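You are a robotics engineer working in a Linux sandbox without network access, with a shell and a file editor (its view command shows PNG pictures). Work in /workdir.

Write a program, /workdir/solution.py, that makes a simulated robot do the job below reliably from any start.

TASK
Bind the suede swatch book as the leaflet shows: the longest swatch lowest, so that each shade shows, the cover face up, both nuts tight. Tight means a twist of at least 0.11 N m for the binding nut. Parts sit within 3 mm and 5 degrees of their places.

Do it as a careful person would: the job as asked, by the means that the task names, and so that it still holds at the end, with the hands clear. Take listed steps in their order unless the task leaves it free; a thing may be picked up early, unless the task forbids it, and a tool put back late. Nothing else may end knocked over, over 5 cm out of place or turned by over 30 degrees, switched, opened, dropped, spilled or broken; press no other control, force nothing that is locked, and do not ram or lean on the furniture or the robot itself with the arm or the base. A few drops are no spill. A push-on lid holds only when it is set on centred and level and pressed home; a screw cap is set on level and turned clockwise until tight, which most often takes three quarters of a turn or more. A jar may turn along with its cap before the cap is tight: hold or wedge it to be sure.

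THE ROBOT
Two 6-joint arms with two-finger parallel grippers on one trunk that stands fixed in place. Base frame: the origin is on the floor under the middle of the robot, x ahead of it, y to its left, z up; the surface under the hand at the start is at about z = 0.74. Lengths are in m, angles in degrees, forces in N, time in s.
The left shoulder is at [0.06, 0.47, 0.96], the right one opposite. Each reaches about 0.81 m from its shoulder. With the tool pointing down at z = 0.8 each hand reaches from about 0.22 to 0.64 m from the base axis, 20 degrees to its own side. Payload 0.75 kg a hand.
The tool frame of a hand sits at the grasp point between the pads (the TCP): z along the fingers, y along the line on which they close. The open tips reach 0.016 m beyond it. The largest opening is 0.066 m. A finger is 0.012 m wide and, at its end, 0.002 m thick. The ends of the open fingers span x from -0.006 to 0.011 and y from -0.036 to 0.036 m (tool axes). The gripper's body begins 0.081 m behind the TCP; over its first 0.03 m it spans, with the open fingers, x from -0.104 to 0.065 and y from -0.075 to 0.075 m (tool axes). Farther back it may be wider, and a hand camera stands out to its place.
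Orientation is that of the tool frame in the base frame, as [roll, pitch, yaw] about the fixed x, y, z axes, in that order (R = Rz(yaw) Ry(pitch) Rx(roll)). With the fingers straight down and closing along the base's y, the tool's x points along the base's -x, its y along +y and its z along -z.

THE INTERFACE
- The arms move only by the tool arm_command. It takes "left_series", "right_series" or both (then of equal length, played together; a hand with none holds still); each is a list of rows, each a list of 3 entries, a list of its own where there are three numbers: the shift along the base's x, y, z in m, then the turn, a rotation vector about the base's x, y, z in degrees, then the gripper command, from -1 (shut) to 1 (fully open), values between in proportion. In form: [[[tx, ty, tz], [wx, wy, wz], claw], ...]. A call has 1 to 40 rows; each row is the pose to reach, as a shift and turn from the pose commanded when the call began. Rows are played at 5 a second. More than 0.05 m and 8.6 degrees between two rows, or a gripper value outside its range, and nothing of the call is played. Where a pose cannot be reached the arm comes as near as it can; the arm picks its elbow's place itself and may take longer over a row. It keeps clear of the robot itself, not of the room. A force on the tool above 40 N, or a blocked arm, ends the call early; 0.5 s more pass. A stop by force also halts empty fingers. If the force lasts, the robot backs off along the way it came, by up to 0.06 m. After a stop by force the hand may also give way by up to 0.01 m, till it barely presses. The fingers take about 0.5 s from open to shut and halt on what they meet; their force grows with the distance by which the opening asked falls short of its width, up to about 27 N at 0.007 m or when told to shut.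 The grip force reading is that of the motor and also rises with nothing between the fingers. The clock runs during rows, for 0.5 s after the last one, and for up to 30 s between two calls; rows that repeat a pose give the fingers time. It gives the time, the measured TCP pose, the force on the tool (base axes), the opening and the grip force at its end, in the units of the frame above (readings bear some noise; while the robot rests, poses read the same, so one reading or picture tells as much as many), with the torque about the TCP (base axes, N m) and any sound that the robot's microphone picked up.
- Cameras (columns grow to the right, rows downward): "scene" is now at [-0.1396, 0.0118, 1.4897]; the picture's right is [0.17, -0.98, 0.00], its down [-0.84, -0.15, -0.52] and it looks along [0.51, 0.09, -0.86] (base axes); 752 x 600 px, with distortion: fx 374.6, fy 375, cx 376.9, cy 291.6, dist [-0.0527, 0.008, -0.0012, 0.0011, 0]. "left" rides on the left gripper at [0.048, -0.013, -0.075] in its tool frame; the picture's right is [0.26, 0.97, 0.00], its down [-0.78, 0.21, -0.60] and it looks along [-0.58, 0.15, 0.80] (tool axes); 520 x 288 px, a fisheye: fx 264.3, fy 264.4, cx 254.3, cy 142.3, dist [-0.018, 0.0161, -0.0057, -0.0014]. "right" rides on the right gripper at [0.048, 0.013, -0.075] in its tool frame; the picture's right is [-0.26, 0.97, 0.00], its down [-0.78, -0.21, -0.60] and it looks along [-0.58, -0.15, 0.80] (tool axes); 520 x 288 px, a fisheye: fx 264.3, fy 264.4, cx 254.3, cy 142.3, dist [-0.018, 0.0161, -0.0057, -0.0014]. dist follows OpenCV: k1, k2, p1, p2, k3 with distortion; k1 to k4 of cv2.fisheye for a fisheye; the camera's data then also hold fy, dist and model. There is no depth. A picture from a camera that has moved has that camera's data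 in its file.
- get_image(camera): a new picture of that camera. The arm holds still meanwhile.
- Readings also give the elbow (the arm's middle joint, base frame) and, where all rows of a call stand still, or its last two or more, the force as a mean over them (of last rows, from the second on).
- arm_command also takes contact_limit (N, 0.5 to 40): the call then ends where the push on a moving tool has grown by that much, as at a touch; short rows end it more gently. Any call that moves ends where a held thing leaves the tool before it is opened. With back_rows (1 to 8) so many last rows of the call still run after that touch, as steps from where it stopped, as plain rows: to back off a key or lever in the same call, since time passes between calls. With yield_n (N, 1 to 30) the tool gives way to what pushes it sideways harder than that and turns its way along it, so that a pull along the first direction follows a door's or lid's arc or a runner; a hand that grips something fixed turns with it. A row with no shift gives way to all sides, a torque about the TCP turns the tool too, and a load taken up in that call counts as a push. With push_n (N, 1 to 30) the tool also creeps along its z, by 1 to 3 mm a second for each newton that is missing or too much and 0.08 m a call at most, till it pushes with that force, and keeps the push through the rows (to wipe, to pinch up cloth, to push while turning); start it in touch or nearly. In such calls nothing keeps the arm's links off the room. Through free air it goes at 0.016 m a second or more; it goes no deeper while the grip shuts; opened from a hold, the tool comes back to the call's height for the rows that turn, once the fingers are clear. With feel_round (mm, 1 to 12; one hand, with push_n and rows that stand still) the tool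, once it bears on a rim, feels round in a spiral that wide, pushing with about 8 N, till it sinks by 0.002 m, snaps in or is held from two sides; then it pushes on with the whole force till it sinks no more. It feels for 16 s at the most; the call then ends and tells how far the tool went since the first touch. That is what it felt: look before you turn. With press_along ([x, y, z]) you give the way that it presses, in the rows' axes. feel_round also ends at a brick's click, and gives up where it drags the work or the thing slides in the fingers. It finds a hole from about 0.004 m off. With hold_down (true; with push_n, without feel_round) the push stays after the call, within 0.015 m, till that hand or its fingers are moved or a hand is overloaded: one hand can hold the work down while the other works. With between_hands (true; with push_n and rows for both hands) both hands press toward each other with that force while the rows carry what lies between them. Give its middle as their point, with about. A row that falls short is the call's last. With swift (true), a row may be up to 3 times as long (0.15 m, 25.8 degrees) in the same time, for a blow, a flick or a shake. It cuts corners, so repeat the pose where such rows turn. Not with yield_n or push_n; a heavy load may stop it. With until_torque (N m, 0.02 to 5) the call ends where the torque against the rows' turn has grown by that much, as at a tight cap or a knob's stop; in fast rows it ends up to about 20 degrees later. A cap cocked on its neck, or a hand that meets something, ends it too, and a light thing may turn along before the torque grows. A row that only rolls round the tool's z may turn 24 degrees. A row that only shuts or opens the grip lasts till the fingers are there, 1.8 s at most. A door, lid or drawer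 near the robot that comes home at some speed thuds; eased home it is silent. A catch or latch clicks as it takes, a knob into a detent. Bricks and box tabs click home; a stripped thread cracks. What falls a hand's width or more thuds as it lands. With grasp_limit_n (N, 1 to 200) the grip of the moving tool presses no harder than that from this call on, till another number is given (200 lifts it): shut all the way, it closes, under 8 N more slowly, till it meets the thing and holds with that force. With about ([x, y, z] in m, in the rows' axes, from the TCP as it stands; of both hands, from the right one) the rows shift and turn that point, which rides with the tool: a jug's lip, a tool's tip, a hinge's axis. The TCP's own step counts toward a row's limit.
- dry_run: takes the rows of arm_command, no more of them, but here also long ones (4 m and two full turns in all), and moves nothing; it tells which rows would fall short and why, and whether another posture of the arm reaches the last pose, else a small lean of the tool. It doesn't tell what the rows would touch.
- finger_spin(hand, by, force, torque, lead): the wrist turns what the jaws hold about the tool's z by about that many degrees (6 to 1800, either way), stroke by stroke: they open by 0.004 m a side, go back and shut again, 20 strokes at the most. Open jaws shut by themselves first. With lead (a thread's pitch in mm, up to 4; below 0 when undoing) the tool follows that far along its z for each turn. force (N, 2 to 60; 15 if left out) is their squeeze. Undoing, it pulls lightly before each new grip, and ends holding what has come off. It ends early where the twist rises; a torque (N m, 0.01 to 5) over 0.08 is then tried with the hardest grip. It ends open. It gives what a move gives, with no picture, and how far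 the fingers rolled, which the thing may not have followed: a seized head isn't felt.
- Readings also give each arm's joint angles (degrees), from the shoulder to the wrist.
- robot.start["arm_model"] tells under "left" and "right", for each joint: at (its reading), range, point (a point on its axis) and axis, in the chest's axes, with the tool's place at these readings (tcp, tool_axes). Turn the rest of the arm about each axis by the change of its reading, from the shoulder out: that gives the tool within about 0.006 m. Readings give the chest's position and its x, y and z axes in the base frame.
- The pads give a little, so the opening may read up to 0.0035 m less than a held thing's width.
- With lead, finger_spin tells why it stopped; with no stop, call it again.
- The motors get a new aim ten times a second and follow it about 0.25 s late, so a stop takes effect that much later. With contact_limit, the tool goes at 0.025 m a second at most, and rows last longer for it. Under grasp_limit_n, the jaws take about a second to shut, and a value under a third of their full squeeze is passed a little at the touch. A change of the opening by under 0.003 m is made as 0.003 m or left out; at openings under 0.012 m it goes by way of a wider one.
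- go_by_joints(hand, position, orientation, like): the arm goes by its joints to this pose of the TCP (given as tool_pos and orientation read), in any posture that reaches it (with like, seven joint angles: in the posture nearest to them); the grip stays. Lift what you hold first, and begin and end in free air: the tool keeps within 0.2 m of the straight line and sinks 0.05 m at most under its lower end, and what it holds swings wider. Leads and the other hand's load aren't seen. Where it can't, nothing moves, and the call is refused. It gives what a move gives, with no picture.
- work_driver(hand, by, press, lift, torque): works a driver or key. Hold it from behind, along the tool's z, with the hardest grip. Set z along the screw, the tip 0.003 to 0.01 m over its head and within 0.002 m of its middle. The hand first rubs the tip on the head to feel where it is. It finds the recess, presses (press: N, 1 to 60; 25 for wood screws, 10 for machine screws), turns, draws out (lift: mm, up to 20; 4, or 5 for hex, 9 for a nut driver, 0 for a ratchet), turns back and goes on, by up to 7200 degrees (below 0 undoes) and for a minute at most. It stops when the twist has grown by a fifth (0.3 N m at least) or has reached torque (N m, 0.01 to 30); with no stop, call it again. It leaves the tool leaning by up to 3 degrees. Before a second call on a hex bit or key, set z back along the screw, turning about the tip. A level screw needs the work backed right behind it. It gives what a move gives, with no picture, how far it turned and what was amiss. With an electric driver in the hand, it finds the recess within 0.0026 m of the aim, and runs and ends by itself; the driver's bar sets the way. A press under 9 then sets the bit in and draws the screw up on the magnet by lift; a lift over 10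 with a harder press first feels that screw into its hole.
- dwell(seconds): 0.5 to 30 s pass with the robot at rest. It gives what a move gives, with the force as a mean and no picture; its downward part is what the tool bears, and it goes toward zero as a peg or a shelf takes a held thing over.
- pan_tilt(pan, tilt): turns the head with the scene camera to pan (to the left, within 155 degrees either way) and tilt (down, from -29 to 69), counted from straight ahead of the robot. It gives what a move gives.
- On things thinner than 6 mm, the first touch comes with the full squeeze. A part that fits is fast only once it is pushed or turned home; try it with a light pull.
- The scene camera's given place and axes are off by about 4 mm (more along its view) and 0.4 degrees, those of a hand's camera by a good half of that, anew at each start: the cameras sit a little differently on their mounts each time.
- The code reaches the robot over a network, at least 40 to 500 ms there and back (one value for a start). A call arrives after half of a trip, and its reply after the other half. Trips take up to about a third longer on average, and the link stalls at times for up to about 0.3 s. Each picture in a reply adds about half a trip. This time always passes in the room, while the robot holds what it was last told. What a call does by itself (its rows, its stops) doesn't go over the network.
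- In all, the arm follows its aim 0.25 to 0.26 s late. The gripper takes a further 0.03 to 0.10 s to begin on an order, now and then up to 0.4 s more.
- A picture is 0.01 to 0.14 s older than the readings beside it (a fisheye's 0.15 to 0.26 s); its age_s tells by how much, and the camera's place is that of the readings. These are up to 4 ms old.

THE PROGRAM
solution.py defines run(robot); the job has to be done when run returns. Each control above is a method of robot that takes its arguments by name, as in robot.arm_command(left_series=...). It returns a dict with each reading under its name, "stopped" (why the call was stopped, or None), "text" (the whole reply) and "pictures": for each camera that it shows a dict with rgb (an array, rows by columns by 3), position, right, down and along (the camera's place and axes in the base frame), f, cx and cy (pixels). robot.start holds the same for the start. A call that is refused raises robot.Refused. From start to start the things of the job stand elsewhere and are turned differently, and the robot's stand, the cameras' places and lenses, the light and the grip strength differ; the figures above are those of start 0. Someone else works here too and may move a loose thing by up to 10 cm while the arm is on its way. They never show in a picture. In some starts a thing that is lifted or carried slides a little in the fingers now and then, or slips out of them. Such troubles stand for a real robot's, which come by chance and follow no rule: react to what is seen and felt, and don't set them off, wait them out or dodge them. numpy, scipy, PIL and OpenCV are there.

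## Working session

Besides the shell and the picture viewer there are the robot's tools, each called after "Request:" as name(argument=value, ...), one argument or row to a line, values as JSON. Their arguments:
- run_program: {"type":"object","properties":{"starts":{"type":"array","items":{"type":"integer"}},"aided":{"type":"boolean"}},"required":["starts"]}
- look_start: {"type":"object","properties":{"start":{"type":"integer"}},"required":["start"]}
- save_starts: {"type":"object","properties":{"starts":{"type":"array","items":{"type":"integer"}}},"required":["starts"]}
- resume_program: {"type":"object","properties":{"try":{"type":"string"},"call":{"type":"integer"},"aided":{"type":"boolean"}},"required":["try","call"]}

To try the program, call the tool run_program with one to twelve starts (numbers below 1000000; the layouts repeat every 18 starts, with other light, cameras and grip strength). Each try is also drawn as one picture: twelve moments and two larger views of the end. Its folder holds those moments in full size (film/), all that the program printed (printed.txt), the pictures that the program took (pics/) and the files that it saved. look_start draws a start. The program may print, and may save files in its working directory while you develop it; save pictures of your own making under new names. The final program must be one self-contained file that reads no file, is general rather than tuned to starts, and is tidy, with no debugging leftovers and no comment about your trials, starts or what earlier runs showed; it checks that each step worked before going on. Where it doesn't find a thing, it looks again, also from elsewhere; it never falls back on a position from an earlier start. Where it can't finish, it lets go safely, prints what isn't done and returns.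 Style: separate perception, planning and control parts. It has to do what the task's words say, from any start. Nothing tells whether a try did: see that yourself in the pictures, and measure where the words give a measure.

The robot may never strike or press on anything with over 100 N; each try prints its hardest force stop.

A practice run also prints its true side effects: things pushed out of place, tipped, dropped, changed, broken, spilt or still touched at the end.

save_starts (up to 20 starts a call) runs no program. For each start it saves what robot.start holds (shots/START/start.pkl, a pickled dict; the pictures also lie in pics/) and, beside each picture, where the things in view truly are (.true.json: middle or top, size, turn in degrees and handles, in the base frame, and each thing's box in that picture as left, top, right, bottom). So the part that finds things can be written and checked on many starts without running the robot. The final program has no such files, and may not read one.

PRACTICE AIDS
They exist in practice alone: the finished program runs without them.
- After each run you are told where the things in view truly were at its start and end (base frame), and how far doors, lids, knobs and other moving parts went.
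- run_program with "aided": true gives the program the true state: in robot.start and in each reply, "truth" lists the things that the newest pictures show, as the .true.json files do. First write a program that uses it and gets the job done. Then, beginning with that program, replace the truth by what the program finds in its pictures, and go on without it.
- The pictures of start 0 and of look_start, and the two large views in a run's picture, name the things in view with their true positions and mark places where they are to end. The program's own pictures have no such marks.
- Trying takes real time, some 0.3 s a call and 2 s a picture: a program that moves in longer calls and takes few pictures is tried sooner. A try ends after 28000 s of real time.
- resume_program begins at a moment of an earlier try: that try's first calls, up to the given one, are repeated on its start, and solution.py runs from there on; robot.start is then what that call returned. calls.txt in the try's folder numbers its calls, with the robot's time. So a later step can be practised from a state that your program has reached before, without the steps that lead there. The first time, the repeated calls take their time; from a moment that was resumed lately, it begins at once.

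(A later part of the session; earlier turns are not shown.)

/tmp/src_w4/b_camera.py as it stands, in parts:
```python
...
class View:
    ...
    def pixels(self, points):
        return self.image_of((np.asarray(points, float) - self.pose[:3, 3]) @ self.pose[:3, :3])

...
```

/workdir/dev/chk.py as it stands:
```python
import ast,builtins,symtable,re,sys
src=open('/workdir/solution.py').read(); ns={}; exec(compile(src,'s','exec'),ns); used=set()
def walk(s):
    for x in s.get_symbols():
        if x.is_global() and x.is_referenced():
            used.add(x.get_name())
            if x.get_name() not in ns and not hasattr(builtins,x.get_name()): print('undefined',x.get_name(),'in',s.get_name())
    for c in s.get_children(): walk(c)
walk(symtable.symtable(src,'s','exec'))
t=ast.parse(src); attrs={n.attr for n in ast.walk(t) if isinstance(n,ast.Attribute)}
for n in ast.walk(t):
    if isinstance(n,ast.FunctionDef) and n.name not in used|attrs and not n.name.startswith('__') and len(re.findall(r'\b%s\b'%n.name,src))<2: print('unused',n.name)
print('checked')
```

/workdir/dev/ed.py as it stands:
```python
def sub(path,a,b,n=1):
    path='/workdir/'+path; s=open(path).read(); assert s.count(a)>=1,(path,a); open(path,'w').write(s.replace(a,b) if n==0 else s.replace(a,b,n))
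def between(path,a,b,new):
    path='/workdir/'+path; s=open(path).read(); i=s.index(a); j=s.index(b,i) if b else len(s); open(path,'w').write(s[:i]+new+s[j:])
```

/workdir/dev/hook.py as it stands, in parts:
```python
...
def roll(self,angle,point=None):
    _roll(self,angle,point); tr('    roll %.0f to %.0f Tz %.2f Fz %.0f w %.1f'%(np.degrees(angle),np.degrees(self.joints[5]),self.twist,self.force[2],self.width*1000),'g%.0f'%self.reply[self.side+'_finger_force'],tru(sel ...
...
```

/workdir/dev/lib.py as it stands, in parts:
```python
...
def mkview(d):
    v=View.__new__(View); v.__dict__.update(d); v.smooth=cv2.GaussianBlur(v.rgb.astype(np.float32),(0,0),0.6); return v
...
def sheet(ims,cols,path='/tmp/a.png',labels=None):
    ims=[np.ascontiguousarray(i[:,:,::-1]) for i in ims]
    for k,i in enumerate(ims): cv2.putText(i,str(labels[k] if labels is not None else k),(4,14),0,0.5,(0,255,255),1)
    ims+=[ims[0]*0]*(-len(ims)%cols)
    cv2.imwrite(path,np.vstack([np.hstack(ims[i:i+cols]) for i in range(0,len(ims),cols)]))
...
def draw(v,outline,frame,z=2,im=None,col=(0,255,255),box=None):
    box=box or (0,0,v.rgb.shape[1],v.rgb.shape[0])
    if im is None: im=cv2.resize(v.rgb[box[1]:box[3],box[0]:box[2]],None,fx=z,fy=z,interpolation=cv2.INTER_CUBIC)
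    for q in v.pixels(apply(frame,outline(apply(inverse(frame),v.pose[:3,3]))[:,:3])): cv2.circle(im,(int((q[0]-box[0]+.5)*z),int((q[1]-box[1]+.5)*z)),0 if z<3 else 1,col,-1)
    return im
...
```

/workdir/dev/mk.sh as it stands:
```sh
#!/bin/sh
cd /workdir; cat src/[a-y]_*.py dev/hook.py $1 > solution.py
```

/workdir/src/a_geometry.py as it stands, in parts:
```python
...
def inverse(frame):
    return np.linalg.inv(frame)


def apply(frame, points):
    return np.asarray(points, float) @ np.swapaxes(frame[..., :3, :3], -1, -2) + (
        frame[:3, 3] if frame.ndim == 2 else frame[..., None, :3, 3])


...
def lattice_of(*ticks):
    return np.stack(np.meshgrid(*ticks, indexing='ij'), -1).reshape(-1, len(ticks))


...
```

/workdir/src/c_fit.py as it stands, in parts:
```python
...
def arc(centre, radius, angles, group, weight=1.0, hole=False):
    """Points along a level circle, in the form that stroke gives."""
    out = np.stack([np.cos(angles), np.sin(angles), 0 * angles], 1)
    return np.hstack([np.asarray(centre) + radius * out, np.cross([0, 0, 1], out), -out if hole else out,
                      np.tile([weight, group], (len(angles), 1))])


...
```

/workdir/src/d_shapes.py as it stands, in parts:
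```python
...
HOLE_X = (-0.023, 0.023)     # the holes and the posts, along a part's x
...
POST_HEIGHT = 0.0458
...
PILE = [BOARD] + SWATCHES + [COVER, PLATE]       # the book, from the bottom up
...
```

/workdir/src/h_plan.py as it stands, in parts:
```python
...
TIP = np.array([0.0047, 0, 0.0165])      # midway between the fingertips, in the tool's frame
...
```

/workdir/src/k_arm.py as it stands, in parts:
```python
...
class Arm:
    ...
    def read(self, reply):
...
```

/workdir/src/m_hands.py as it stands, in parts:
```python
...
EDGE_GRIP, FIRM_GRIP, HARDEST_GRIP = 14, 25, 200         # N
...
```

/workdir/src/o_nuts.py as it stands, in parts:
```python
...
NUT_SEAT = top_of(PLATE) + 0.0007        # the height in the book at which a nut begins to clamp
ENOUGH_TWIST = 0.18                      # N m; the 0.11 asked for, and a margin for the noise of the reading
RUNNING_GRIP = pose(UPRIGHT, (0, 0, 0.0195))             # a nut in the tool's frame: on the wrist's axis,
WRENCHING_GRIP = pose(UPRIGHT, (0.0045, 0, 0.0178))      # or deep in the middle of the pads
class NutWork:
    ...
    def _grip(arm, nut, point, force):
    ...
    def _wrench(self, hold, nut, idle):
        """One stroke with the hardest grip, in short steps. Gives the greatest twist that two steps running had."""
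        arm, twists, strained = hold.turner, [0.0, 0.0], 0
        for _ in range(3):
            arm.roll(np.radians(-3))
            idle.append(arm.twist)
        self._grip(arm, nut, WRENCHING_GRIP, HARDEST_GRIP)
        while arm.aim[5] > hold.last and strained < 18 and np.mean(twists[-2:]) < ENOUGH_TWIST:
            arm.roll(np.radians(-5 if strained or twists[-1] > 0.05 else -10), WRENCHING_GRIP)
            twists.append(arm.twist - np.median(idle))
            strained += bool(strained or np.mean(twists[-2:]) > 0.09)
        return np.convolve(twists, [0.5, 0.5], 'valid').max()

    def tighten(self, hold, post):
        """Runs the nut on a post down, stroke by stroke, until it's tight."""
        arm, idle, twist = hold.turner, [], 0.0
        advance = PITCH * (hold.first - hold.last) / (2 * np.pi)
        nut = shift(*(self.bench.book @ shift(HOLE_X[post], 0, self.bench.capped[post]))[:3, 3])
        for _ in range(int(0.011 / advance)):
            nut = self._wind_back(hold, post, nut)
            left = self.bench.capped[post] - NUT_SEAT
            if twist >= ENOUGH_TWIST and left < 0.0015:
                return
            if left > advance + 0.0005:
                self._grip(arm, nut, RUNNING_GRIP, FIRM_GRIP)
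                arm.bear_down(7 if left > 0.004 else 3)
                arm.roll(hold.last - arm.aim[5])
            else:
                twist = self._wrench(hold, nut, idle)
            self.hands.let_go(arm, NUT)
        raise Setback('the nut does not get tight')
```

```bash
cd /workdir/runs; grep "roll\|_wrench\|left [0-9-]" 054_start1/trace.txt | cut -c1-100 | sed 's/^ *//; s/ w 34.7 g0//'
```

```text
roll -180 to -34 Tz 0.04 Fz 1 [81, -160, -34]
roll 180 to 146 Tz -0.07 Fz 0 [81, -160, -34]
left -0.3 off post [-0.3  0.3] holder [1.0 1.1 1.2]
_wrench
roll -3 to 143 Tz 0.03 Fz 0 [81, -160, -34]
roll -3 to 140 Tz 0.04 Fz 2 [81, -160, -34]
roll -3 to 137 Tz -0.04 Fz 1 [81, -160, -34]
roll -10 to 127 Tz 0.16 Fz -0 w 17.8 g33 [81, -160, -34]
roll -5 to 123 Tz 0.40 Fz 1 w 17.8 g34 [81, -160, -34]
-> _wrench 0.25
roll -140 to 10 Tz 0.05 Fz 1 [81, -160, -34]
roll 140 to 150 Tz -0.02 Fz 1 [81, -160, -34]
left -0.2 off post [-0.2  0.4] holder [-0.7 -6.2 -2.4]
_wrench
roll -3 to 147 Tz 0.05 Fz 2 [81, -160, -34]
roll -3 to 144 Tz 0.07 Fz 2 [82, -160, -34]
roll -3 to 141 Tz 0.04 Fz 1 [82, -160, -34]
roll -10 to 131 Tz 0.22 Fz 0 w 17.8 g33 [81, -165, -34]
roll -5 to 127 Tz 0.34 Fz 0 w 17.8 g33 [81, -168, -34]
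roll -5 to 122 Tz 0.34 Fz -0 w 17.8 g34 [81, -173, -35]
roll -5 to 117 Tz 0.34 Fz 0 w 17.8 g33 [80, -177, -35]
roll -5 to 112 Tz 0.34 Fz 1 w 17.8 g33 [80, 178, -35]
roll -5 to 107 Tz 0.29 Fz -1 w 17.8 g33 [80, 173, -35]
roll -5 to 102 Tz 0.41 Fz 0 w 17.8 g33 [80, 168, -35]
roll -5 to 97 Tz 0.48 Fz 0 w 17.8 g33 [79, 164, -35]
roll -5 to 92 Tz 0.41 Fz -1 w 17.9 g33 [79, 159, -36]
roll -5 to 87 Tz 0.39 Fz -0 w 17.9 g33 [78, 155, -36]
roll -5 to 82 Tz 0.41 Fz -0 w 18.1 g33 [78, 152, -36]
roll -5 to 77 Tz 0.33 Fz 0 w 18.6 g33 [78, 152, -37]
roll -5 to 72 Tz 0.35 Fz -0 w 18.7 g33 [78, 151, -37]
roll -5 to 66 Tz 0.28 Fz 0 w 18.9 g33 [78, 151, -37]
roll -5 to 62 Tz 0.22 Fz 0 w 18.9 g33 [78, 151, -36]
roll -5 to 56 Tz 0.10 Fz 1 w 18.6 g33 [78, 151, -37]
roll -5 to 51 Tz 0.07 Fz -1 w 18.2 g33 [78, 151, -37]
roll -5 to 46 Tz 0.03 Fz 3 w 17.9 g33 [78, 151, -37]
roll -5 to 41 Tz 0.28 Fz -0 w 17.8 g33 [78, 151, -37]
-> _wrench 0.395
roll -32 to 10 Tz 0.10 Fz -3 [78, 151, -37]
roll 140 to 150 Tz -0.05 Fz -2 [78, 151, -37]
left -0.3 off post [-0.3  0.3] holder [-0.6 -6.9 -2.7]
_wrench
roll -3 to 147 Tz 0.07 Fz -3 [78, 151, -37]
roll -3 to 144 Tz 0.12 Fz -4 [78, 151, -36]
roll -3 to 141 Tz 0.07 Fz -2 [78, 151, -36]
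roll -10 to 133 Tz 0.28 Fz 0 w 17.8 g33 [78, 150, -37]
roll -5 to 128 Tz 0.40 Fz -0 w 17.9 g33 [78, 149, -37]
roll -5 to 123 Tz 0.41 Fz -0 w 18.1 g33 [77, 146, -38]
roll -5 to 118 Tz 0.33 Fz -0 w 18.6 g33 [77, 145, -38]
roll -5 to 113 Tz 0.38 Fz 0 w 18.7 g33 [77, 145, -38]
roll -5 to 108 Tz 0.23 Fz 0 w 18.9 g33 [77, 145, -38]
roll -5 to 102 Tz 0.20 Fz 0 w 18.9 g33 [77, 145, -38]
roll -5 to 97 Tz 0.05 Fz 0 w 18.4 g33 [77, 145, -38]
roll -5 to 92 Tz 0.12 Fz 0 w 17.9 g33 [77, 145, -37]
roll -5 to 88 Tz 0.19 Fz -1 w 17.8 g34 [77, 145, -37]
roll -5 to 83 Tz 0.28 Fz 0 w 17.8 g33 [77, 145, -37]
roll -5 to 78 Tz 0.34 Fz 1 w 17.8 g33 [78, 145, -37]
roll -5 to 73 Tz 0.29 Fz -1 w 17.8 g33 [78, 145, -37]
! _wrench Setback('the left arm did not finish its move: stopped in row 2 (left hand): the held thi
```

```bash
cd /workdir/runs; for f in 04[5-9]*/trace.txt 052*/trace.txt; do echo -n "$f $(grep -o ' g[2-9][0-9]' $f | sort | uniq -c | sort -k2 | tail -2 | tr -s ' \n' ' ') | "; done; echo; cd ../dev; python - <<'EOF'
from ed import *
sub('src/o_nuts.py','''ENOUGH_TWIST = 0.18                      # N m; the 0.11 asked for, and a margin for the noise of the reading
''','''ENOUGH_TWIST, AMPLE_TWIST = 0.17, 0.24   # N m; the 0.11 asked for, with margins for the errors of the reading
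''')
sub('src/o_nuts.py','np.mean(twists[-2:]) < ENOUGH_TWIST:','np.mean(twists[-2:]) < AMPLE_TWIST:')
sub('src/o_nuts.py','''        """Runs the nut on a post down, stroke by stroke, until it's tight."""
        arm, idle, twist = hold.turner, [], 0.0''','''        """Runs the nut on a post down until it's seen on its seat and has taken ample twist, or enough twice."""
        arm, idle, twists = hold.turner, [], [0.0, 0.0]''')
sub('src/o_nuts.py','if twist >= ENOUGH_TWIST and left < 0.0015:','if left < 0.0015 and (twists[-1] >= AMPLE_TWIST or min(twists[-2:]) >= ENOUGH_TWIST):')
sub('src/o_nuts.py','twist = self._wrench(hold, nut, idle)','twists.append(self._wrench(hold, nut, idle))')
EOF
cd ..; dev/mk.sh dev/none.py; python dev/chk.py; grep -n "capped\[post\] = nut" src/o_nuts.py; grep -h "  left " runs/052*/trace.txt | awk '{printf "%s ", $2} END{print ""}'
```

```text
045_start5/trace.txt  | 046_start0/trace.txt  | 046_start1/trace.txt  | 046_start2/trace.txt  | 046_start4/trace.txt  | 047_start0/trace.txt  | 047_start1/trace.txt  | 047_start2/trace.txt  | 047_start4/trace.txt  | 048_start0/trace.txt  | 048_start1/trace.txt  | 048_start2/trace.txt  | 048_start4/trace.txt  | 049_start2/trace.txt  59 g22 1 g23  | 049_start4/trace.txt  99 g30 4 g31  | 052_start0/trace.txt  54 g27 5 g28  | 052_start1/trace.txt  74 g33 6 g34  | 052_start2/trace.txt  96 g22 6 g23  | 052_start5/trace.txt  70 g33 4 g34  | 
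unused sg
unused restore
unused doubt
checked
100:        self.bench.capped[post] = nut[2, 3] - MAT_Z
5.3 4.5 3.7 3.0 2.2 1.4 0.6 0.2 5.6 5.3 4.9 4.5 4.1 3.7 3.5 3.1 2.8 2.5 2.2 1.9 1.5 1.2 0.8 0.5 0.3 5.1 4.3 3.4 2.7 1.8 1.0 0.2 -0.0 5.5 5.2 4.7 4.3 3.9 3.5 3.1 2.7 2.3 1.9 1.5 1.2 0.7 0.2 -0.1 5.0 4.2 3.5 2.6 1.7 0.9 0.2 -0.1 5.5 5.1 4.8 4.3 3.9 3.5 3.1 2.7 2.3 1.9 1.5 1.0 0.6 0.2 0.1 5.0 4.2 3.4 2.6 1.8 1.1 0.2 -0.2 0.0 5.6 5.1 4.8 4.3 3.8 3.4 3.0 2.5 2.0 1.6 1.1 0.7 0.3 0.0 
```

```bash
cd /workdir/dev; python - <<'EOF'
from ed import *
between('src/o_nuts.py','        arm, twists, strained = hold.turner','    def tighten','''        arm, twists, peak, strained = hold.turner, [0.0], 0.0, 0
        for _ in range(3):
            arm.roll(np.radians(-3))
            idle.append(arm.twist)
        self._grip(arm, nut, WRENCHING_GRIP, HARDEST_GRIP)
        while arm.aim[5] > hold.last and strained < 18:
            arm.roll(np.radians(-5 if strained or twists[-1] > 0.05 else -10), WRENCHING_GRIP)
            twists.append(arm.twist - np.median(idle))
            peak = max(peak, np.mean(twists[-2:]))
            strained += peak > 0.09
            slipping = peak >= ENOUGH_TWIST and np.mean(twists[-2:]) < peak - 0.05
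            if peak >= AMPLE_TWIST or slipping:
                break
        return peak

''')
EOF
cat > sm.py <<'EOF'
import sys,glob,re
for f in sorted(glob.glob('/workdir/runs/%s*/trace.txt'%sys.argv[1]),key=lambda s:(s.split('/')[-2][:3],int(re.findall(r'start(\d+)',s)[0]))):
    L=open(f).read().split('\n'); step=''; out=[]
    for l in L:
        if l.startswith('====='): step=l.split()[1][1:].replace('bind','')
        if 'SETBACK' in l: out.append('[%s: %s]'%(step,l.split('SETBACK')[1].strip()[:60]))
        if l.startswith('lay_down'): out.append('lay:'+step)
        if l.startswith(' -> _wrench'): out.append('w%.2f'%float(l.split()[-1]))
        if re.match(r' -> _enter_posts? False',l): out.append('x:'+step[:7])
    g=re.findall(r' g([1-9]\d)',' '.join(L))
    print(f.split('/')[-2],'g'+(max(g) if g else '?'),*out)
EOF
cd ..; dev/mk.sh dev/none.py; python dev/chk.py; python dev/sm.py 052
```

```text
unused sg
unused restore
unused doubt
checked
052_start0 g28 lay:brown [orange: the orange swatch is not seen in the book] w0.20 [fasten1: the nut has moved] [fasten1: the nut is not where it was] [fasten1: the nut is not where it was] [fasten1: the nut is not where it was] lay:fasten1 x:fasten1 w0.07 w0.24
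052_start1 g34 lay:brown x:front [ing: the binding plate does not go onto the posts] lay:ing w0.05 w0.18 lay:fasten1 w0.06 w0.18
052_start2 g23 [ing: the binding plate does not go onto the posts] lay:ing x:ing [ing: the binding plate does not go onto the posts] lay:ing w0.06 w0.18 lay:fasten1 w0.07 w0.18
052_start5 g34 lay:brown [brown: the right arm did not finish its move: stopped in row 5 (rig] x:blue x:grey [ing: the binding plate does not go onto the posts] lay:ing x:ing w0.05 w0.17 w0.18 lay:fasten1 w0.05 w0.22
```

Request:
run_program(
  starts=[3,6,7,8,13,16],
  aided=true,
)

```text
start 3: the program ran to its end; ended at 1518 s after 938 calls; force stops 0; side effects: none; picture: runs/055_start3/film.png
truly, at the start (base frame, m): back board middle [0.382, 0.05, 0.763], turned -90.0 degrees; brown swatch middle [0.477, -0.129, 0.758], turned -85.0 degrees; red swatch middle [0.393, 0.288, 0.758], turned -92.0 degrees; orange swatch middle [0.327, -0.143, 0.758], turned -85.0 degrees; beige swatch middle [0.543, 0.284, 0.758], turned -92.0 degrees; green swatch middle [0.318, 0.29, 0.758], turned -92.0 degrees; blue swatch middle [0.552, -0.122, 0.758], turned -85.0 degrees; grey swatch middle [0.468, 0.286, 0.758], turned -92.0 degrees; front cover middle [0.402, -0.136, 0.758], turned -85.0 degrees; binding plate middle [0.52, 0.091, 0.757], turned -103.0 degrees; binding nut middle [0.396, 0.402, 0.746], turned 162.0 degrees; binding nut middle [0.29, 0.12, 0.746], turned -153.0 degrees; swatch rack middle [0.44, -0.133, 0.748], turned -85.0 degrees; swatch rack middle [0.43, 0.287, 0.748], turned -92.0 degrees; plate rest middle [0.52, 0.091, 0.747], turned -103.0 degrees; swatch book leaflet middle [0.672, 0.062, 0.885], turned -91.0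 degrees
truly, at the end (base frame, m): back board middle [0.382, 0.052, 0.763], turned -86.0 degrees; brown swatch middle [0.383, 0.053, 0.748], turned -85.0 degrees; red swatch middle [0.382, 0.06, 0.751], turned -85.0 degrees; orange swatch middle [0.382, 0.065, 0.755], turned -84.0 degrees; beige swatch middle [0.382, 0.071, 0.758], turned -84.0 degrees; green swatch middle [0.381, 0.077, 0.762], turned -84.0 degrees; blue swatch middle [0.38, 0.083, 0.765], turned -85.0 degrees; grey swatch middle [0.379, 0.089, 0.769], turned -85.0 degrees; front cover middle [0.379, 0.095, 0.772], turned -85.0 degrees; binding plate middle [0.378, 0.104, 0.776], turned -86.0 degrees; binding nut middle [0.38, 0.082, 0.784], turned -125.0 degrees; binding nut middle [0.377, 0.127, 0.784], turned -64.0 degrees; brass letter middle [0.392, 0.502, 0.763], turned -90.0 degrees; brass type middle [0.392, 0.554, 0.763], turned -90.0 degrees; brass type middle [0.392, 0.606, 0.763], turned -90.0 degrees; knurled nut middle [0.448, 0.502, 0.754], turned 90.0 degrees
Setback: the grey swatch is not seen in the book.
  at t=478.1
The book is bound and both nuts are tight.

start 6: the program ran to its end; ended at 2356 s after 1311 calls; force stops 0; side effects: none; picture: runs/055_start6/film.png
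truly, at the start (base frame, m): back board middle [0.405, 0.059, 0.763], turned -128.0 degrees; brown swatch middle [0.459, -0.203, 0.758], turned -91.0 degrees; red swatch middle [0.413, 0.275, 0.758], turned -86.0 degrees; orange swatch middle [0.309, -0.201, 0.758], turned -91.0 degrees; beige swatch middle [0.563, 0.285, 0.758], turned -86.0 degrees; green swatch middle [0.338, 0.27, 0.758], turned -86.0 degrees; blue swatch middle [0.534, -0.204, 0.758], turned -91.0 degrees; grey swatch middle [0.488, 0.28, 0.758], turned -86.0 degrees; front cover middle [0.384, -0.202, 0.758], turned -91.0 degrees; binding plate middle [0.531, 0.025, 0.757], turned -91.0 degrees; binding nut middle [0.652, 0.275, 0.746], turned 59.0 degrees; binding nut middle [0.479, 0.177, 0.746], turned 116.0 degrees; swatch rack middle [0.421, -0.202, 0.748], turned -91.0 degrees; plate rest middle [0.531, 0.025, 0.747], turned -91.0 degrees; swatch rack middle [0.45, 0.277, 0.748], turned -86.0 degrees; swatch book leaflet middle [0.679, 0.02, 0.885], turned -90.0 degrees
truly, at the end (base frame, m): back board middle [0.311, 0.03, 0.763], turned 61.0 degrees; brown swatch middle [0.311, 0.028, 0.748], turned 61.0 degrees; red swatch middle [0.307, 0.023, 0.751], turned 60.0 degrees; orange swatch middle [0.304, 0.017, 0.755], turned 60.0 degrees; beige swatch middle [0.301, 0.012, 0.758], turned 60.0 degrees; green swatch middle [0.298, 0.007, 0.762], turned 60.0 degrees; blue swatch middle [0.296, 0.002, 0.765], turned 60.0 degrees; grey swatch middle [0.292, -0.003, 0.768], turned 60.0 degrees; front cover middle [0.289, -0.009, 0.772], turned 60.0 degrees; binding plate middle [0.285, -0.017, 0.776], turned -120.0 degrees; binding nut middle [0.296, 0.004, 0.784], turned 31.0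 degrees; binding nut middle [0.274, -0.036, 0.784], turned -87.0 degrees; brass letter middle [0.392, 0.452, 0.763], turned -90.0 degrees; brass type middle [0.392, 0.504, 0.763], turned -90.0 degrees; brass type middle [0.392, 0.556, 0.763], turned -90.0 degrees; brass type middle [0.392, 0.608, 0.763], turned -90.0 degrees
Setback: the brown swatch does not go onto the posts.
  at t=283.5
Setback: the binding plate is not seen in the book.
  at t=995.0
Setback: the book is not where it was.
  at t=1107.7
Setback: the binding plate does not go onto the posts.
  at t=1289.9
The book is bound and both nuts are tight.

start 7: the program ran to its end; ended at 1453 s after 813 calls; force stops 1, the hardest at 40 N; side effects: none; picture: runs/055_start7/film.png
truly, at the start (base frame, m): back board middle [0.418, 0.112, 0.763], turned -50.0 degrees; brown swatch middle [0.452, -0.14, 0.758], turned -90.0 degrees; red swatch middle [0.403, 0.37, 0.758], turned -93.0 degrees; orange swatch middle [0.302, -0.142, 0.758], turned -90.0 degrees; beige swatch middle [0.553, 0.363, 0.758], turned -93.0 degrees; green swatch middle [0.328, 0.373, 0.758], turned -93.0 degrees; blue swatch middle [0.527, -0.14, 0.758], turned -90.0 degrees; grey swatch middle [0.478, 0.366, 0.758], turned -93.0 degrees; front cover middle [0.377, -0.141, 0.758], turned -90.0 degrees; binding plate middle [0.53, 0.12, 0.757], turned -90.0 degrees; binding nut middle [0.58, 0.15, 0.746], turned -22.0 degrees; binding nut middle [0.309, 0.186, 0.746], turned 36.0 degrees; swatch rack middle [0.414, -0.141, 0.748], turned -90.0 degrees; plate rest middle [0.53, 0.12, 0.747], turned -90.0 degrees; swatch rack middle [0.44, 0.368, 0.748], turned -93.0 degrees; swatch book leaflet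 middle [0.679, 0.12, 0.885], turned -90.0 degrees
truly, at the end (base frame, m): back board middle [0.329, 0.054, 0.763], turned -94.0 degrees; brown swatch middle [0.329, 0.056, 0.748], turned -94.0 degrees; red swatch middle [0.33, 0.062, 0.751], turned -93.0 degrees; orange swatch middle [0.33, 0.068, 0.755], turned -93.0 degrees; beige swatch middle [0.331, 0.074, 0.758], turned -93.0 degrees; green swatch middle [0.331, 0.08, 0.762], turned -93.0 degrees; blue swatch middle [0.331, 0.086, 0.765], turned -93.0 degrees; grey swatch middle [0.332, 0.092, 0.769], turned -93.0 degrees; front cover middle [0.332, 0.098, 0.772], turned -93.0 degrees; binding plate middle [0.332, 0.108, 0.776], turned -93.0 degrees; binding nut middle [0.58, 0.15, 0.746], turned -22.0 degrees; binding nut middle [0.334, 0.13, 0.784], turned -42.0 degrees; brass letter middle [0.392, 0.552, 0.763], turned -90.0 degrees; brass type middle [0.392, 0.604, 0.763], turned -90.0 degrees; knurled nut middle [0.448, 0.552, 0.754], turned 90.0 degrees; brass type middle [0.392, 0.656, 0.763], turned -90.0 degrees
Setback: the blue swatch is askew in the hand.
  at t=464.3
Setback: the blue swatch is not seen in the book.
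  at t=623.8
Setback: the left arm did not finish its move: stopped in row 2 (right hand): the force on the tool passed its limit at 40 N (the readings are from after the stop); the commanded pose is now the measured one.
  at t=1145.8
Setback: the book is not where it was.
  at t=1206.8
Setback: the book is not where it was.
  at t=1264.5
Setback: the book is not where it was.
  at t=1322.0
Setback: the book is not where it was.
  at t=1379.1
Setback: the book is not where it was.
Not done: the nut on post 1 is not tight; the nut on post 2 is not tight.

start 8: the program ran to its end; ended at 1629 s after 1015 calls; force stops 0; side effects: none; picture: runs/055_start8/film.png
truly, at the start (base frame, m): back board middle [0.382, 0.064, 0.763], turned -159.0 degrees; brown swatch middle [0.478, -0.125, 0.758], turned -82.0 degrees; red swatch middle [0.392, 0.343, 0.758], turned -70.0 degrees; orange swatch middle [0.329, -0.147, 0.758], turned -82.0 degrees; beige swatch middle [0.533, 0.394, 0.758], turned -70.0 degrees; green swatch middle [0.321, 0.317, 0.758], turned -70.0 degrees; blue swatch middle [0.552, -0.114, 0.758], turned -82.0 degrees; grey swatch middle [0.462, 0.368, 0.758], turned -70.0 degrees; front cover middle [0.404, -0.136, 0.758], turned -82.0 degrees; binding plate middle [0.517, 0.105, 0.757], turned -95.0 degrees; binding nut middle [0.479, 0.229, 0.746], turned 12.0 degrees; binding nut middle [0.575, 0.146, 0.746], turned 95.0 degrees; swatch rack middle [0.441, -0.13, 0.748], turned -82.0 degrees; plate rest middle [0.517, 0.105, 0.747], turned -95.0 degrees; swatch rack middle [0.427, 0.356, 0.748], turned -70.0 degrees; swatch book leaflet middle [0.67, 0.109, 0.885], turned -90.0 degrees
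truly, at the end (base frame, m): back board middle [0.323, 0.024, 0.763], turned -63.0 degrees; brown swatch middle [0.322, 0.026, 0.748], turned -63.0 degrees; red swatch middle [0.321, 0.031, 0.751], turned -62.0 degrees; orange swatch middle [0.317, 0.037, 0.755], turned -63.0 degrees; beige swatch middle [0.315, 0.042, 0.758], turned -63.0 degrees; green swatch middle [0.312, 0.048, 0.762], turned -63.0 degrees; blue swatch middle [0.309, 0.053, 0.765], turned -63.0 degrees; grey swatch middle [0.306, 0.059, 0.769], turned -62.0 degrees; front cover middle [0.303, 0.064, 0.772], turned -62.0 degrees; binding plate middle [0.299, 0.072, 0.776], turned -64.0 degrees; binding nut middle [0.289, 0.092, 0.784], turned -19.0 degrees; binding nut middle [0.31, 0.051, 0.784], turned 61.0 degrees; brass letter middle [0.392, 0.552, 0.763], turned -90.0 degrees; brass type middle [0.392, 0.604, 0.763], turned -90.0 degrees; knurled nut middle [0.448, 0.552, 0.754], turned 90.0 degrees; brass type middle [0.392, 0.656, 0.763], turned -90.0 degrees
Setback: the left arm did not finish its move: stopped in row 6 (left hand): the held thing left the tool; the commanded pose is now the measured one.
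  at t=294.5
Setback: the left arm did not finish its move: stopped in row 4 (left hand): the held thing left the tool; the commanded pose is now the measured one.
  at t=411.8
Setback: the nut has moved.
  at t=788.8
The book is bound and both nuts are tight.

start 13: the program ran to its end; ended at 422 s after 266 calls; force stops 0; side effects: none; picture: runs/055_start13/film.png
truly, at the start (base frame, m): back board middle [0.436, 0.211, 0.763], turned -84.0 degrees; brown swatch middle [0.509, -0.018, 0.758], turned -89.0 degrees; red swatch middle [0.444, 0.413, 0.758], turned -73.0 degrees; orange swatch middle [0.359, -0.022, 0.758], turned -89.0 degrees; beige swatch middle [0.588, 0.456, 0.758], turned -73.0 degrees; green swatch middle [0.373, 0.392, 0.758], turned -73.0 degrees; blue swatch middle [0.584, -0.016, 0.758], turned -89.0 degrees; grey swatch middle [0.516, 0.435, 0.758], turned -73.0 degrees; front cover middle [0.434, -0.02, 0.758], turned -89.0 degrees; binding plate middle [0.604, 0.168, 0.757], turned -93.0 degrees; binding nut middle [0.372, 0.202, 0.746], turned -25.0 degrees; binding nut middle [0.512, 0.222, 0.746], turned -66.0 degrees; swatch rack middle [0.48, 0.424, 0.748], turned -73.0 degrees; swatch rack middle [0.471, -0.019, 0.748], turned -89.0 degrees; plate rest middle [0.604, 0.168, 0.747], turned -93.0 degrees; swatch book leaflet middle [0.729, 0.17, 0.885], turned -90.0 degrees
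truly, at the end (base frame, m): back board middle [0.427, 0.157, 0.763], turned -105.0 degrees; brown swatch middle [0.427, 0.158, 0.748], turned -105.0 degrees; red swatch middle [0.429, 0.165, 0.751], turned -105.0 degrees; orange swatch middle [0.43, 0.171, 0.755], turned -105.0 degrees; beige swatch middle [0.432, 0.177, 0.758], turned -105.0 degrees; green swatch middle [0.433, 0.183, 0.762], turned -105.0 degrees; blue swatch middle [0.584, -0.016, 0.758], turned -89.0 degrees; grey swatch middle [0.516, 0.435, 0.758], turned -73.0 degrees; front cover middle [0.434, -0.02, 0.758], turned -89.0 degrees; binding plate middle [0.604, 0.168, 0.757], turned -93.0 degrees; binding nut middle [0.372, 0.202, 0.746], turned -25.0 degrees; binding nut middle [0.512, 0.222, 0.746], turned -66.0 degrees; brass letter middle [0.442, 0.602, 0.763], turned -90.0 degrees; swatch rack middle [0.48, 0.424, 0.748], turned -73.0 degrees; brass type middle [0.442, 0.654, 0.763], turned -90.0 degrees; knurled nut middle [0.498, 0.602, 0.754], turned 90.0 degrees
Setback: the blue swatch is out of reach.
  at t=347.7
Setback: there is no way for the left arm.
  at t=362.9
Setback: there is no way for the left arm.
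  at t=372.8
Setback: there is no way for the left arm.
  at t=386.0
Setback: there is no way for the left arm.
  at t=401.3
Setback: there is no way for the left arm.
Not done: the blue swatch is not in the book; the grey swatch is not in the book; the front cover is not in the book; the binding plate is not in the book; the nut on post 1 is not tight; the nut on post 2 is not tight.

start 16: the program ran to its end; ended at 1363 s after 864 calls; force stops 0; side effects: none; picture: runs/055_start16/film.png
truly, at the start (base frame, m): back board middle [0.376, 0.264, 0.763], turned 97.0 degrees; brown swatch middle [0.472, 0.002, 0.758], turned -93.0 degrees; red swatch middle [0.391, 0.488, 0.758], turned -93.0 degrees; orange swatch middle [0.322, 0.01, 0.758], turned -93.0 degrees; beige swatch middle [0.541, 0.48, 0.758], turned -93.0 degrees; green swatch middle [0.316, 0.492, 0.758], turned -93.0 degrees; blue swatch middle [0.547, -0.002, 0.758], turned -93.0 degrees; grey swatch middle [0.466, 0.484, 0.758], turned -93.0 degrees; front cover middle [0.397, 0.006, 0.758], turned -93.0 degrees; binding plate middle [0.467, 0.264, 0.757], turned -75.0 degrees; binding nut middle [0.439, 0.124, 0.746], turned -140.0 degrees; binding nut middle [0.303, 0.275, 0.746], turned 43.0 degrees; plate rest middle [0.467, 0.264, 0.747], turned -75.0 degrees; swatch rack middle [0.435, 0.004, 0.748], turned -93.0 degrees; swatch rack middle [0.428, 0.486, 0.748], turned -93.0 degrees; swatch book leaflet middle [0.669, 0.195, 0.885], turned -88.0 degrees
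truly, at the end (base frame, m): back board middle [0.38, 0.177, 0.763], turned -142.0 degrees; brown swatch middle [0.382, 0.177, 0.748], turned -142.0 degrees; red swatch middle [0.387, 0.182, 0.751], turned -142.0 degrees; orange swatch middle [0.391, 0.186, 0.755], turned -142.0 degrees; beige swatch middle [0.396, 0.189, 0.758], turned -142.0 degrees; green swatch middle [0.401, 0.193, 0.762], turned -142.0 degrees; blue swatch middle [0.405, 0.197, 0.765], turned -143.0 degrees; grey swatch middle [0.41, 0.2, 0.769], turned -142.0 degrees; front cover middle [0.415, 0.204, 0.772], turned -142.0 degrees; binding plate middle [0.422, 0.21, 0.776], turned -142.0 degrees; binding nut middle [0.44, 0.224, 0.784], turned -134.0 degrees; binding nut middle [0.404, 0.196, 0.784], turned 82.0 degrees; swatch rack middle [0.428, 0.486, 0.748], turned -93.0 degrees; brass letter middle [0.392, 0.652, 0.763], turned -90.0 degrees; brass type middle [0.392, 0.704, 0.763], turned -90.0 degrees; knurled nut middle [0.448, 0.652, 0.754], turned 90.0 degrees
The book is bound and both nuts are tight.
```

```bash
cd /workdir; python dev/sm.py 055; awk '/===== _fasten1/,/$^/' runs/055_start7/trace.txt | head -3;  awk '/===== _fasten0/,/$^/' runs/055_start7/trace.txt | grep -v "glide" | cut -c1-140 | grep -B14 -A16 "SETBACK the left arm"; grep -A6 "===== _bindblue" runs/055_start13/trace.txt | cut -c1-330
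```

```text
055_start3 g34 [grey: the grey swatch is not seen in the book] w0.12 w0.20 w0.28 w0.06 w0.14 w0.34
055_start6 g34 lay:brown x:brown x:brown x:brown [brown: the brown swatch does not go onto the posts] lay:brown x:red x:red x:red x:green [ing: the binding plate is not seen in the book] x:ing [ing: the book is not where it was] lay:ing x:ing x:ing x:ing x:ing [ing: the binding plate does not go onto the posts] lay:ing lay:fasten0 w0.07 w0.24 lay:fasten1 w0.04 w0.08 w0.24
055_start7 g24 lay:brown x:orange x:orange [blue: the blue swatch is askew in the hand] lay:blue x:blue [blue: the blue swatch is not seen in the book] x:fasten0 x:fasten0 w0.03 [fasten0: the left arm did not finish its move: stopped in row 2 (righ] [fasten0: the book is not where it was] [fasten0: the book is not where it was] [fasten0: the book is not where it was] [fasten0: the book is not where it was] [fasten0: the book is not where it was]
055_start8 g31 lay:brown [beige: the left arm did not finish its move: stopped in row 6 (left] [green: the left arm did not finish its move: stopped in row 4 (left] [fasten0: the nut has moved] w0.02 w0.26 lay:fasten1 w0.06 w0.06 w0.19 w0.25
055_start13 g? lay:brown [blue: the blue swatch is out of reach] [blue: there is no way for the left arm] [blue: there is no way for the left arm] [blue: there is no way for the left arm] [blue: there is no way for the left arm] [blue: there is no way for the left arm]
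055_start16 g34 lay:brown x:orange lay:blue w0.07 w0.18 w0.28 x:fasten1 w0.06 w0.04 w0.25
 -> _wrench 0.025
    roll 129 to -35 Tz -0.11 Fz -3 w 35.0 g0 [-93, -18]
    roll 180 to 145 Tz -0.02 Fz -2 w 35.0 g0 [-93, -18]
  find_book v151 binding plate [-0.2 -0.1  0.0  0.0  0.0 -0.0] 0.80 0.47 0.56 0.93 nan 0.51
  find_nut_on_post v151  [-0.7  0.1 -7.9  0.0  0.0 93.3] 0.69 0.72 nan nan nan nan
  left 0.2 off post [0.2 0.7] holder [ 2.4 -7.5 -1.7]
_wrench
    roll -3 to 143 Tz 0.05 Fz -2 w 35.0 g0 [-93, -18]
    roll -3 to 140 Tz 0.05 Fz -2 w 35.0 g0 [-93, -18]
    roll -3 to 137 Tz 0.01 Fz -2 w 35.0 g0 [-93, -18]
    roll -10 to 128 Tz 0.07 Fz -0 w 18.7 g24 [-94, -28]
    roll -10 to 118 Tz 0.09 Fz 1 w 18.7 g24 [-93, -38]
    roll -10 to 108 Tz 0.11 Fz 1 w 18.7 g24 [-94, -48]
    roll -5 to 103 Tz 0.09 Fz -1 w 18.7 g24 [-94, -53]
  SETBACK the left arm did not finish its move: stopped in row 2 (right hand): the force on the tool passed its limit at 40 N (the readings 
 ! _wrench Setback('the left arm did not finish its move: stopped in row 2 (right hand): the force on the tool passed its limit at 40 N (the
 ! tighten Setback('the left arm did not finish its move: stopped in row 2 (right hand): the force on the tool passed its limit at 40 N (the
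##### afresh t=1145.8 back 328 58 763 y-94 t0; brown 328 59 748 y-94 t0; red 329 66 751 y-94 t0; orange 329 72 755 y-94 t0; beige 330 78 758
  survey v152 binding 0.77 nuts 0.98
stock book [336.0 112.0 -95.4] nuts [578.0 150.0]
  find_book v154 binding plate [-0.4  0.7  0.0  0.0  0.0 -0.6] 0.66 0.67 0.48 0.78 nan nan
  find_nut_on_post v154  [-0.3  0.1 -8.2  0.0  0.0 93.9] 0.78 0.72 nan nan nan nan
  find_nut_on_post v154  NONE 0.16 0.24 nan nan nan nan
hold_book
  find_book v156 binding plate NONE 0.87 0.73 0.46 nan nan nan
  SETBACK the book is not where it was
##### afresh t=1206.8 back 328 58 763 y-94 t0; brown 329 60 748 y-94 t0; red 330 66 751 y-94 t0; orange 329 72 755 y-94 t0; beige 330 78 758
  survey v157 binding 0.76 nuts 0.98
stock book [336.0 113.0 -95.4] nuts [578.0 150.0]
  find_book v159 binding plate [-0.6  0.1  0.0  0.0  0.0  0.3] 0.66 0.65 0.52 0.85 nan nan
  find_nut_on_post v159  [-0.2  0.2 -8.0  0.0  0.0 93.7] 0.84 0.73 nan nan nan nan
===== _bindblue t=347.7
  SETBACK the blue swatch is out of reach
##### afresh t=347.7 back 427 157 763 y-105 t0; brown 427 158 748 y-105 t0; red 429 165 751 y-105 t0; orange 430 171 755 y-105 t0; beige 432 177 758 y-105 t0; green 433 183 762 y-105 t0; blue 584 -16 758 y-89 t0; grey 516 435 758 y-73 t0; front 434 -20 758 y-89 t0; binding 604 168 757 y-93 t0; nut 372 202 746 y-25 t0; nut 512 22
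  survey v63 green 0.58 nuts 0.41 blue 0.56 grey 0.69 front 0.65 binding 0.84
  survey v64 green 0.58 nuts 0.51 blue 0.56
  survey v65 green 0.58 nuts 0.67 blue 0.63
stock book [ 429.8  211.1 -104.6] blue [573.4 -17.5 759.2 -88.7] grey [511.0 438.2 759.2 -74.0] front [423.3 -21.3 759.2 -89.4] binding [595.7 167.7 759.0 -93.2] nuts [500.0 222.0] [362.0 204.0]
```

```bash
cd /workdir; awk '/===== _bindbrown/,/##### afresh/' runs/055_start6/trace.txt | cut -c1-120 | awk '/put_on_posts/{p=1} p' | head -64
```

```text
put_on_posts right t=149 stretch 0.516
  find_book v18 back board [ 0.3  1.5  0.0  0.0  0.0 -0.4] 0.89 0.76 0.97 nan 0.65 0.73
_enter_posts right t=159 stretch 0.476
  find_held v19 brown swatch [ 0.1 -0.6  0.1 -0.1 -0.0 -0.2] 0.90 0.84 0.81 nan 0.60 0.65
    glide z60.3 [-1.0  0.4 -0.5 -0.4  0.4  0.0] F [-1.8 -3.8  1.8]
    glide z55.3 [-1.1  0.3  1.2 -0.4  0.6  0.0] F [-1.8 -0.6  1.7]
    glide z52.3 [-2.0  0.4 -1.3 -0.3  1.0 -0.0] F [-2.2 -6.0  1.9]
    glide z60.3 [ 0.3 -0.2  1.1  0.4  0.1 -0.1] F [0.0 0.3 1.6]
    glide z55.3 [-0.2 -0.4 -1.0  0.4  0.4  0.1] F [-2.8 -4.5  1.3]
    glide z52.3 [-0.2  0.3  0.5  0.6  0.4  0.0] F [-1.6 -2.0  2.1]
_work_down right t=177 stretch 0.495
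    glide z43.8 [ 0.5 -0.2 -0.4  0.6  0.4 -0.0] F [-2.2 -3.8  1.5]
  find_held v20 brown swatch [ 0.2 -0.5  1.9 -0.2  2.5 -0.1] 0.92 0.90 0.83 nan 0.49 0.69
 -> _work_down False
 -> _enter_posts False
  find_book v21 back board [-0.4  0.5  0.0  0.0  0.0 -0.3] 0.91 0.75 0.96 nan 0.68 0.77
_enter_posts right t=183 stretch 0.471
  find_held v22 brown swatch [ 0.0 -0.4 -0.1  0.4  0.0 -0.0] 0.93 0.86 0.88 nan 0.57 0.67
    glide z60.3 [ 0.1 -0.5  0.2 -0.1  0.5 -0.2] F [-1.3 -3.0  0.9]
    glide z55.3 [ 0.1 -0.2 -0.4  0.0  0.7  0.1] F [-1.7 -2.6  1.6]
    glide z52.3 [ 0.3  0.0 -0.5  0.1  0.7  0.1] F [-1.6 -3.3  2.6]
_work_down right t=193 stretch 0.486
    glide z43.8 [ 1.8 -0.7  4.5 -0.0  0.3  0.1] F [-1.1 -2.1  5.1]
    wiggle F [-0.8 -1.9  4.8]
    wiggle F [-1.8 -0.8  4.0]
  find_held v23 brown swatch [ 0.1 -0.3  2.0 -0.0  2.6 -0.1] 0.93 0.93 0.83 nan 0.50 0.75
 -> _work_down False
 -> _enter_posts False
  find_book v24 back board [-0.1 -0.3  0.0  0.0  0.0  0.2] 0.90 0.53 0.97 nan 0.70 0.81
_enter_posts right t=205 stretch 0.465
  find_held v25 brown swatch [ 0.0 -0.3 -0.0  0.1  0.1  0.0] 0.94 0.87 0.87 nan 0.55 0.55
    glide z60.3 [-0.4 -0.7 -0.7 -0.8 -0.0 -0.3] F [-1.3 -3.3  2.2]
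    glide z55.3 [-0.9  0.1 -1.1 -0.5  0.3  0.0] F [-2.8 -5.7  2.1]
    glide z52.3 [-0.1 -0.2  0.4 -0.6  0.1  0.0] F [-1.7 -2.3  2.0]
_work_down right t=215 stretch 0.474
    glide z43.8 [ 0.8 -0.6  3.6 -0.6 -0.0  0.0] F [-2.3 -4.7  5.4]
    wiggle F [-2.7 -5.4  1.5]
  find_held v26 brown swatch [ 0.1 -0.2  1.9 -0.0  2.5 -0.1] 0.92 0.92 0.86 nan 0.54 0.58
 -> _work_down False
 -> _enter_posts False
  find_book v27 back board [-0.2  0.8  0.0  0.0  0.0 -0.2] 0.89 0.55 0.97 nan 0.64 0.80
_enter_posts right t=224 stretch 0.440
  find_held v28 brown swatch [-0.0 -0.2 -0.1  0.4  0.0 -0.0] 0.91 0.89 0.90 nan 0.57 0.65
    glide z60.3 [ 0.7  0.2  0.2  0.2  0.7 -0.0] F [-2.0 -4.5  2.1]
    glide z55.3 [ 1.7  0.0  2.6  0.1  0.5 -0.1] F [-0.3  1.4  2.3]
    glide z52.3 [-0.3 -1.2 -0.0 -0.1  1.2 -0.0] F [ 0.2 -3.1  1.6]
    glide z60.3 [ 0.3 -0.8  0.1 -0.2  0.2 -0.1] F [-0.7 -0.2  2.0]
    glide z55.3 [ 1.0 -0.9  0.8 -0.3  0.1 -0.1] F [-0.2  0.7  1.9]
    glide z52.3 [-0.8  0.7 -1.5  0.1  0.7  0.2] F [-2.5 -2.8  1.9]
    glide z60.3 [ 0.1 -0.5  1.0 -0.2 -0.1 -0.2] F [1.5 1.7 2.3]
    glide z55.3 [ 0.0 -0.4  0.7 -0.2  0.1 -0.2] F [-0.4 -0.4  2.2]
    glide z52.3 [-0.1 -0.5  1.0 -0.2  0.1 -0.2] F [-0.7 -1.8  2.3]
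_work_down right t=250 stretch 0.465
    glide z43.8 [-0.0 -1.2  1.0 -0.3  0.3 -0.2] F [0.3 1.5 2.0]
  find_held v29 brown swatch [ 0.0 -0.1  0.1 -0.4 -0.0 -0.0] 0.94 0.92 0.86 nan 0.44 0.72
 -> _work_down True
 -> _enter_posts True
_work_down right t=251 stretch 0.465
    glide z36.8 [-0.6 -0.5  3.1 -0.6  0.6 -0.1] F [-3.6 -6.7  7.1]
    wiggle F [-1.0 -0.7  2.3]
  find_held v30 brown swatch [ 0.3 -0.0  5.3  0.4  7.1 -0.2] 0.94 0.89 0.85 nan 0.41 0.50
 -> _work_down False
_work_down right t=256 stretch 0.465
    glide z36.8 [-2.3  1.3 -3.4  0.3  8.8  0.0] F [-3.5 -5.2  2.8]
```

```bash
cd /workdir/dev && cat > t60.py <<'EOF'
from lib import *
L=pickle.load(open('/workdir/runs/%s/log.pkl'%sys.argv[1],'rb')); V={e[2]['n']:e for e in L if e[0]=='view'}; P={p.name:p for p in PILE}
ims=[];lab=[]; want=list(map(int,sys.argv[2:]))
for e in L:
    if e[0]=='find' and e[1]=='find_book' and e[4] is not None: book=e[4]
    if e[0]=='find' and e[1]=='find_held' and e[2] in want and e[4] is not None:
        v=mkview(V[e[2]][2]); p=P[e[3][0]]; F=e[4]
        print(e[2],(apply(inverse(book)@F,lattice_of(HOLE_X,[0],[-p.thick]))-lattice_of(HOLE_X,[0],[POST_HEIGHT])).ravel()*1000, 'grip',apply(inverse(F)@V[e[2]][3],TIP)*1000)
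        c=v.pixels(apply(F,[0,0,0])); box=(int(max(0,c[0]-65)),int(max(0,c[1]-75))); box=box+(box[0]+130,min(288,box[1]+150))
        im=draw(v,p.fixings,F,3,None,(0,255,0),box)
        im=draw(v,lambda eye:np.vstack([arc((x,0,POST_HEIGHT),0.002,np.arange(8)*np.pi/4,0) for x in HOLE_X]),book,3,im,(255,0,0),box)
        ims.append(cv2.resize(im,(390,450))); lab.append(e[2])
sheet(ims,min(4,len(ims)),labels=lab)
EOF
python t60.py 055_start6 20 23 29 30
```

```text
20 [ 0.48  0.12 -1.61  0.42  0.10 -4.06] grip [40.43  0.20 -6.93]
23 [ 3.39 -0.14  1.37  3.33 -0.82 -0.83] grip [40.69  0.06 -7.00]
29 [-0.21 -0.22 -3.62 -0.21 -0.32 -3.94] grip [40.94 -0.08 -7.00]
30 [ -2.12   0.94  -6.54  -2.59   0.91 -13.09] grip [41.84 -0.11 -7.18]
```

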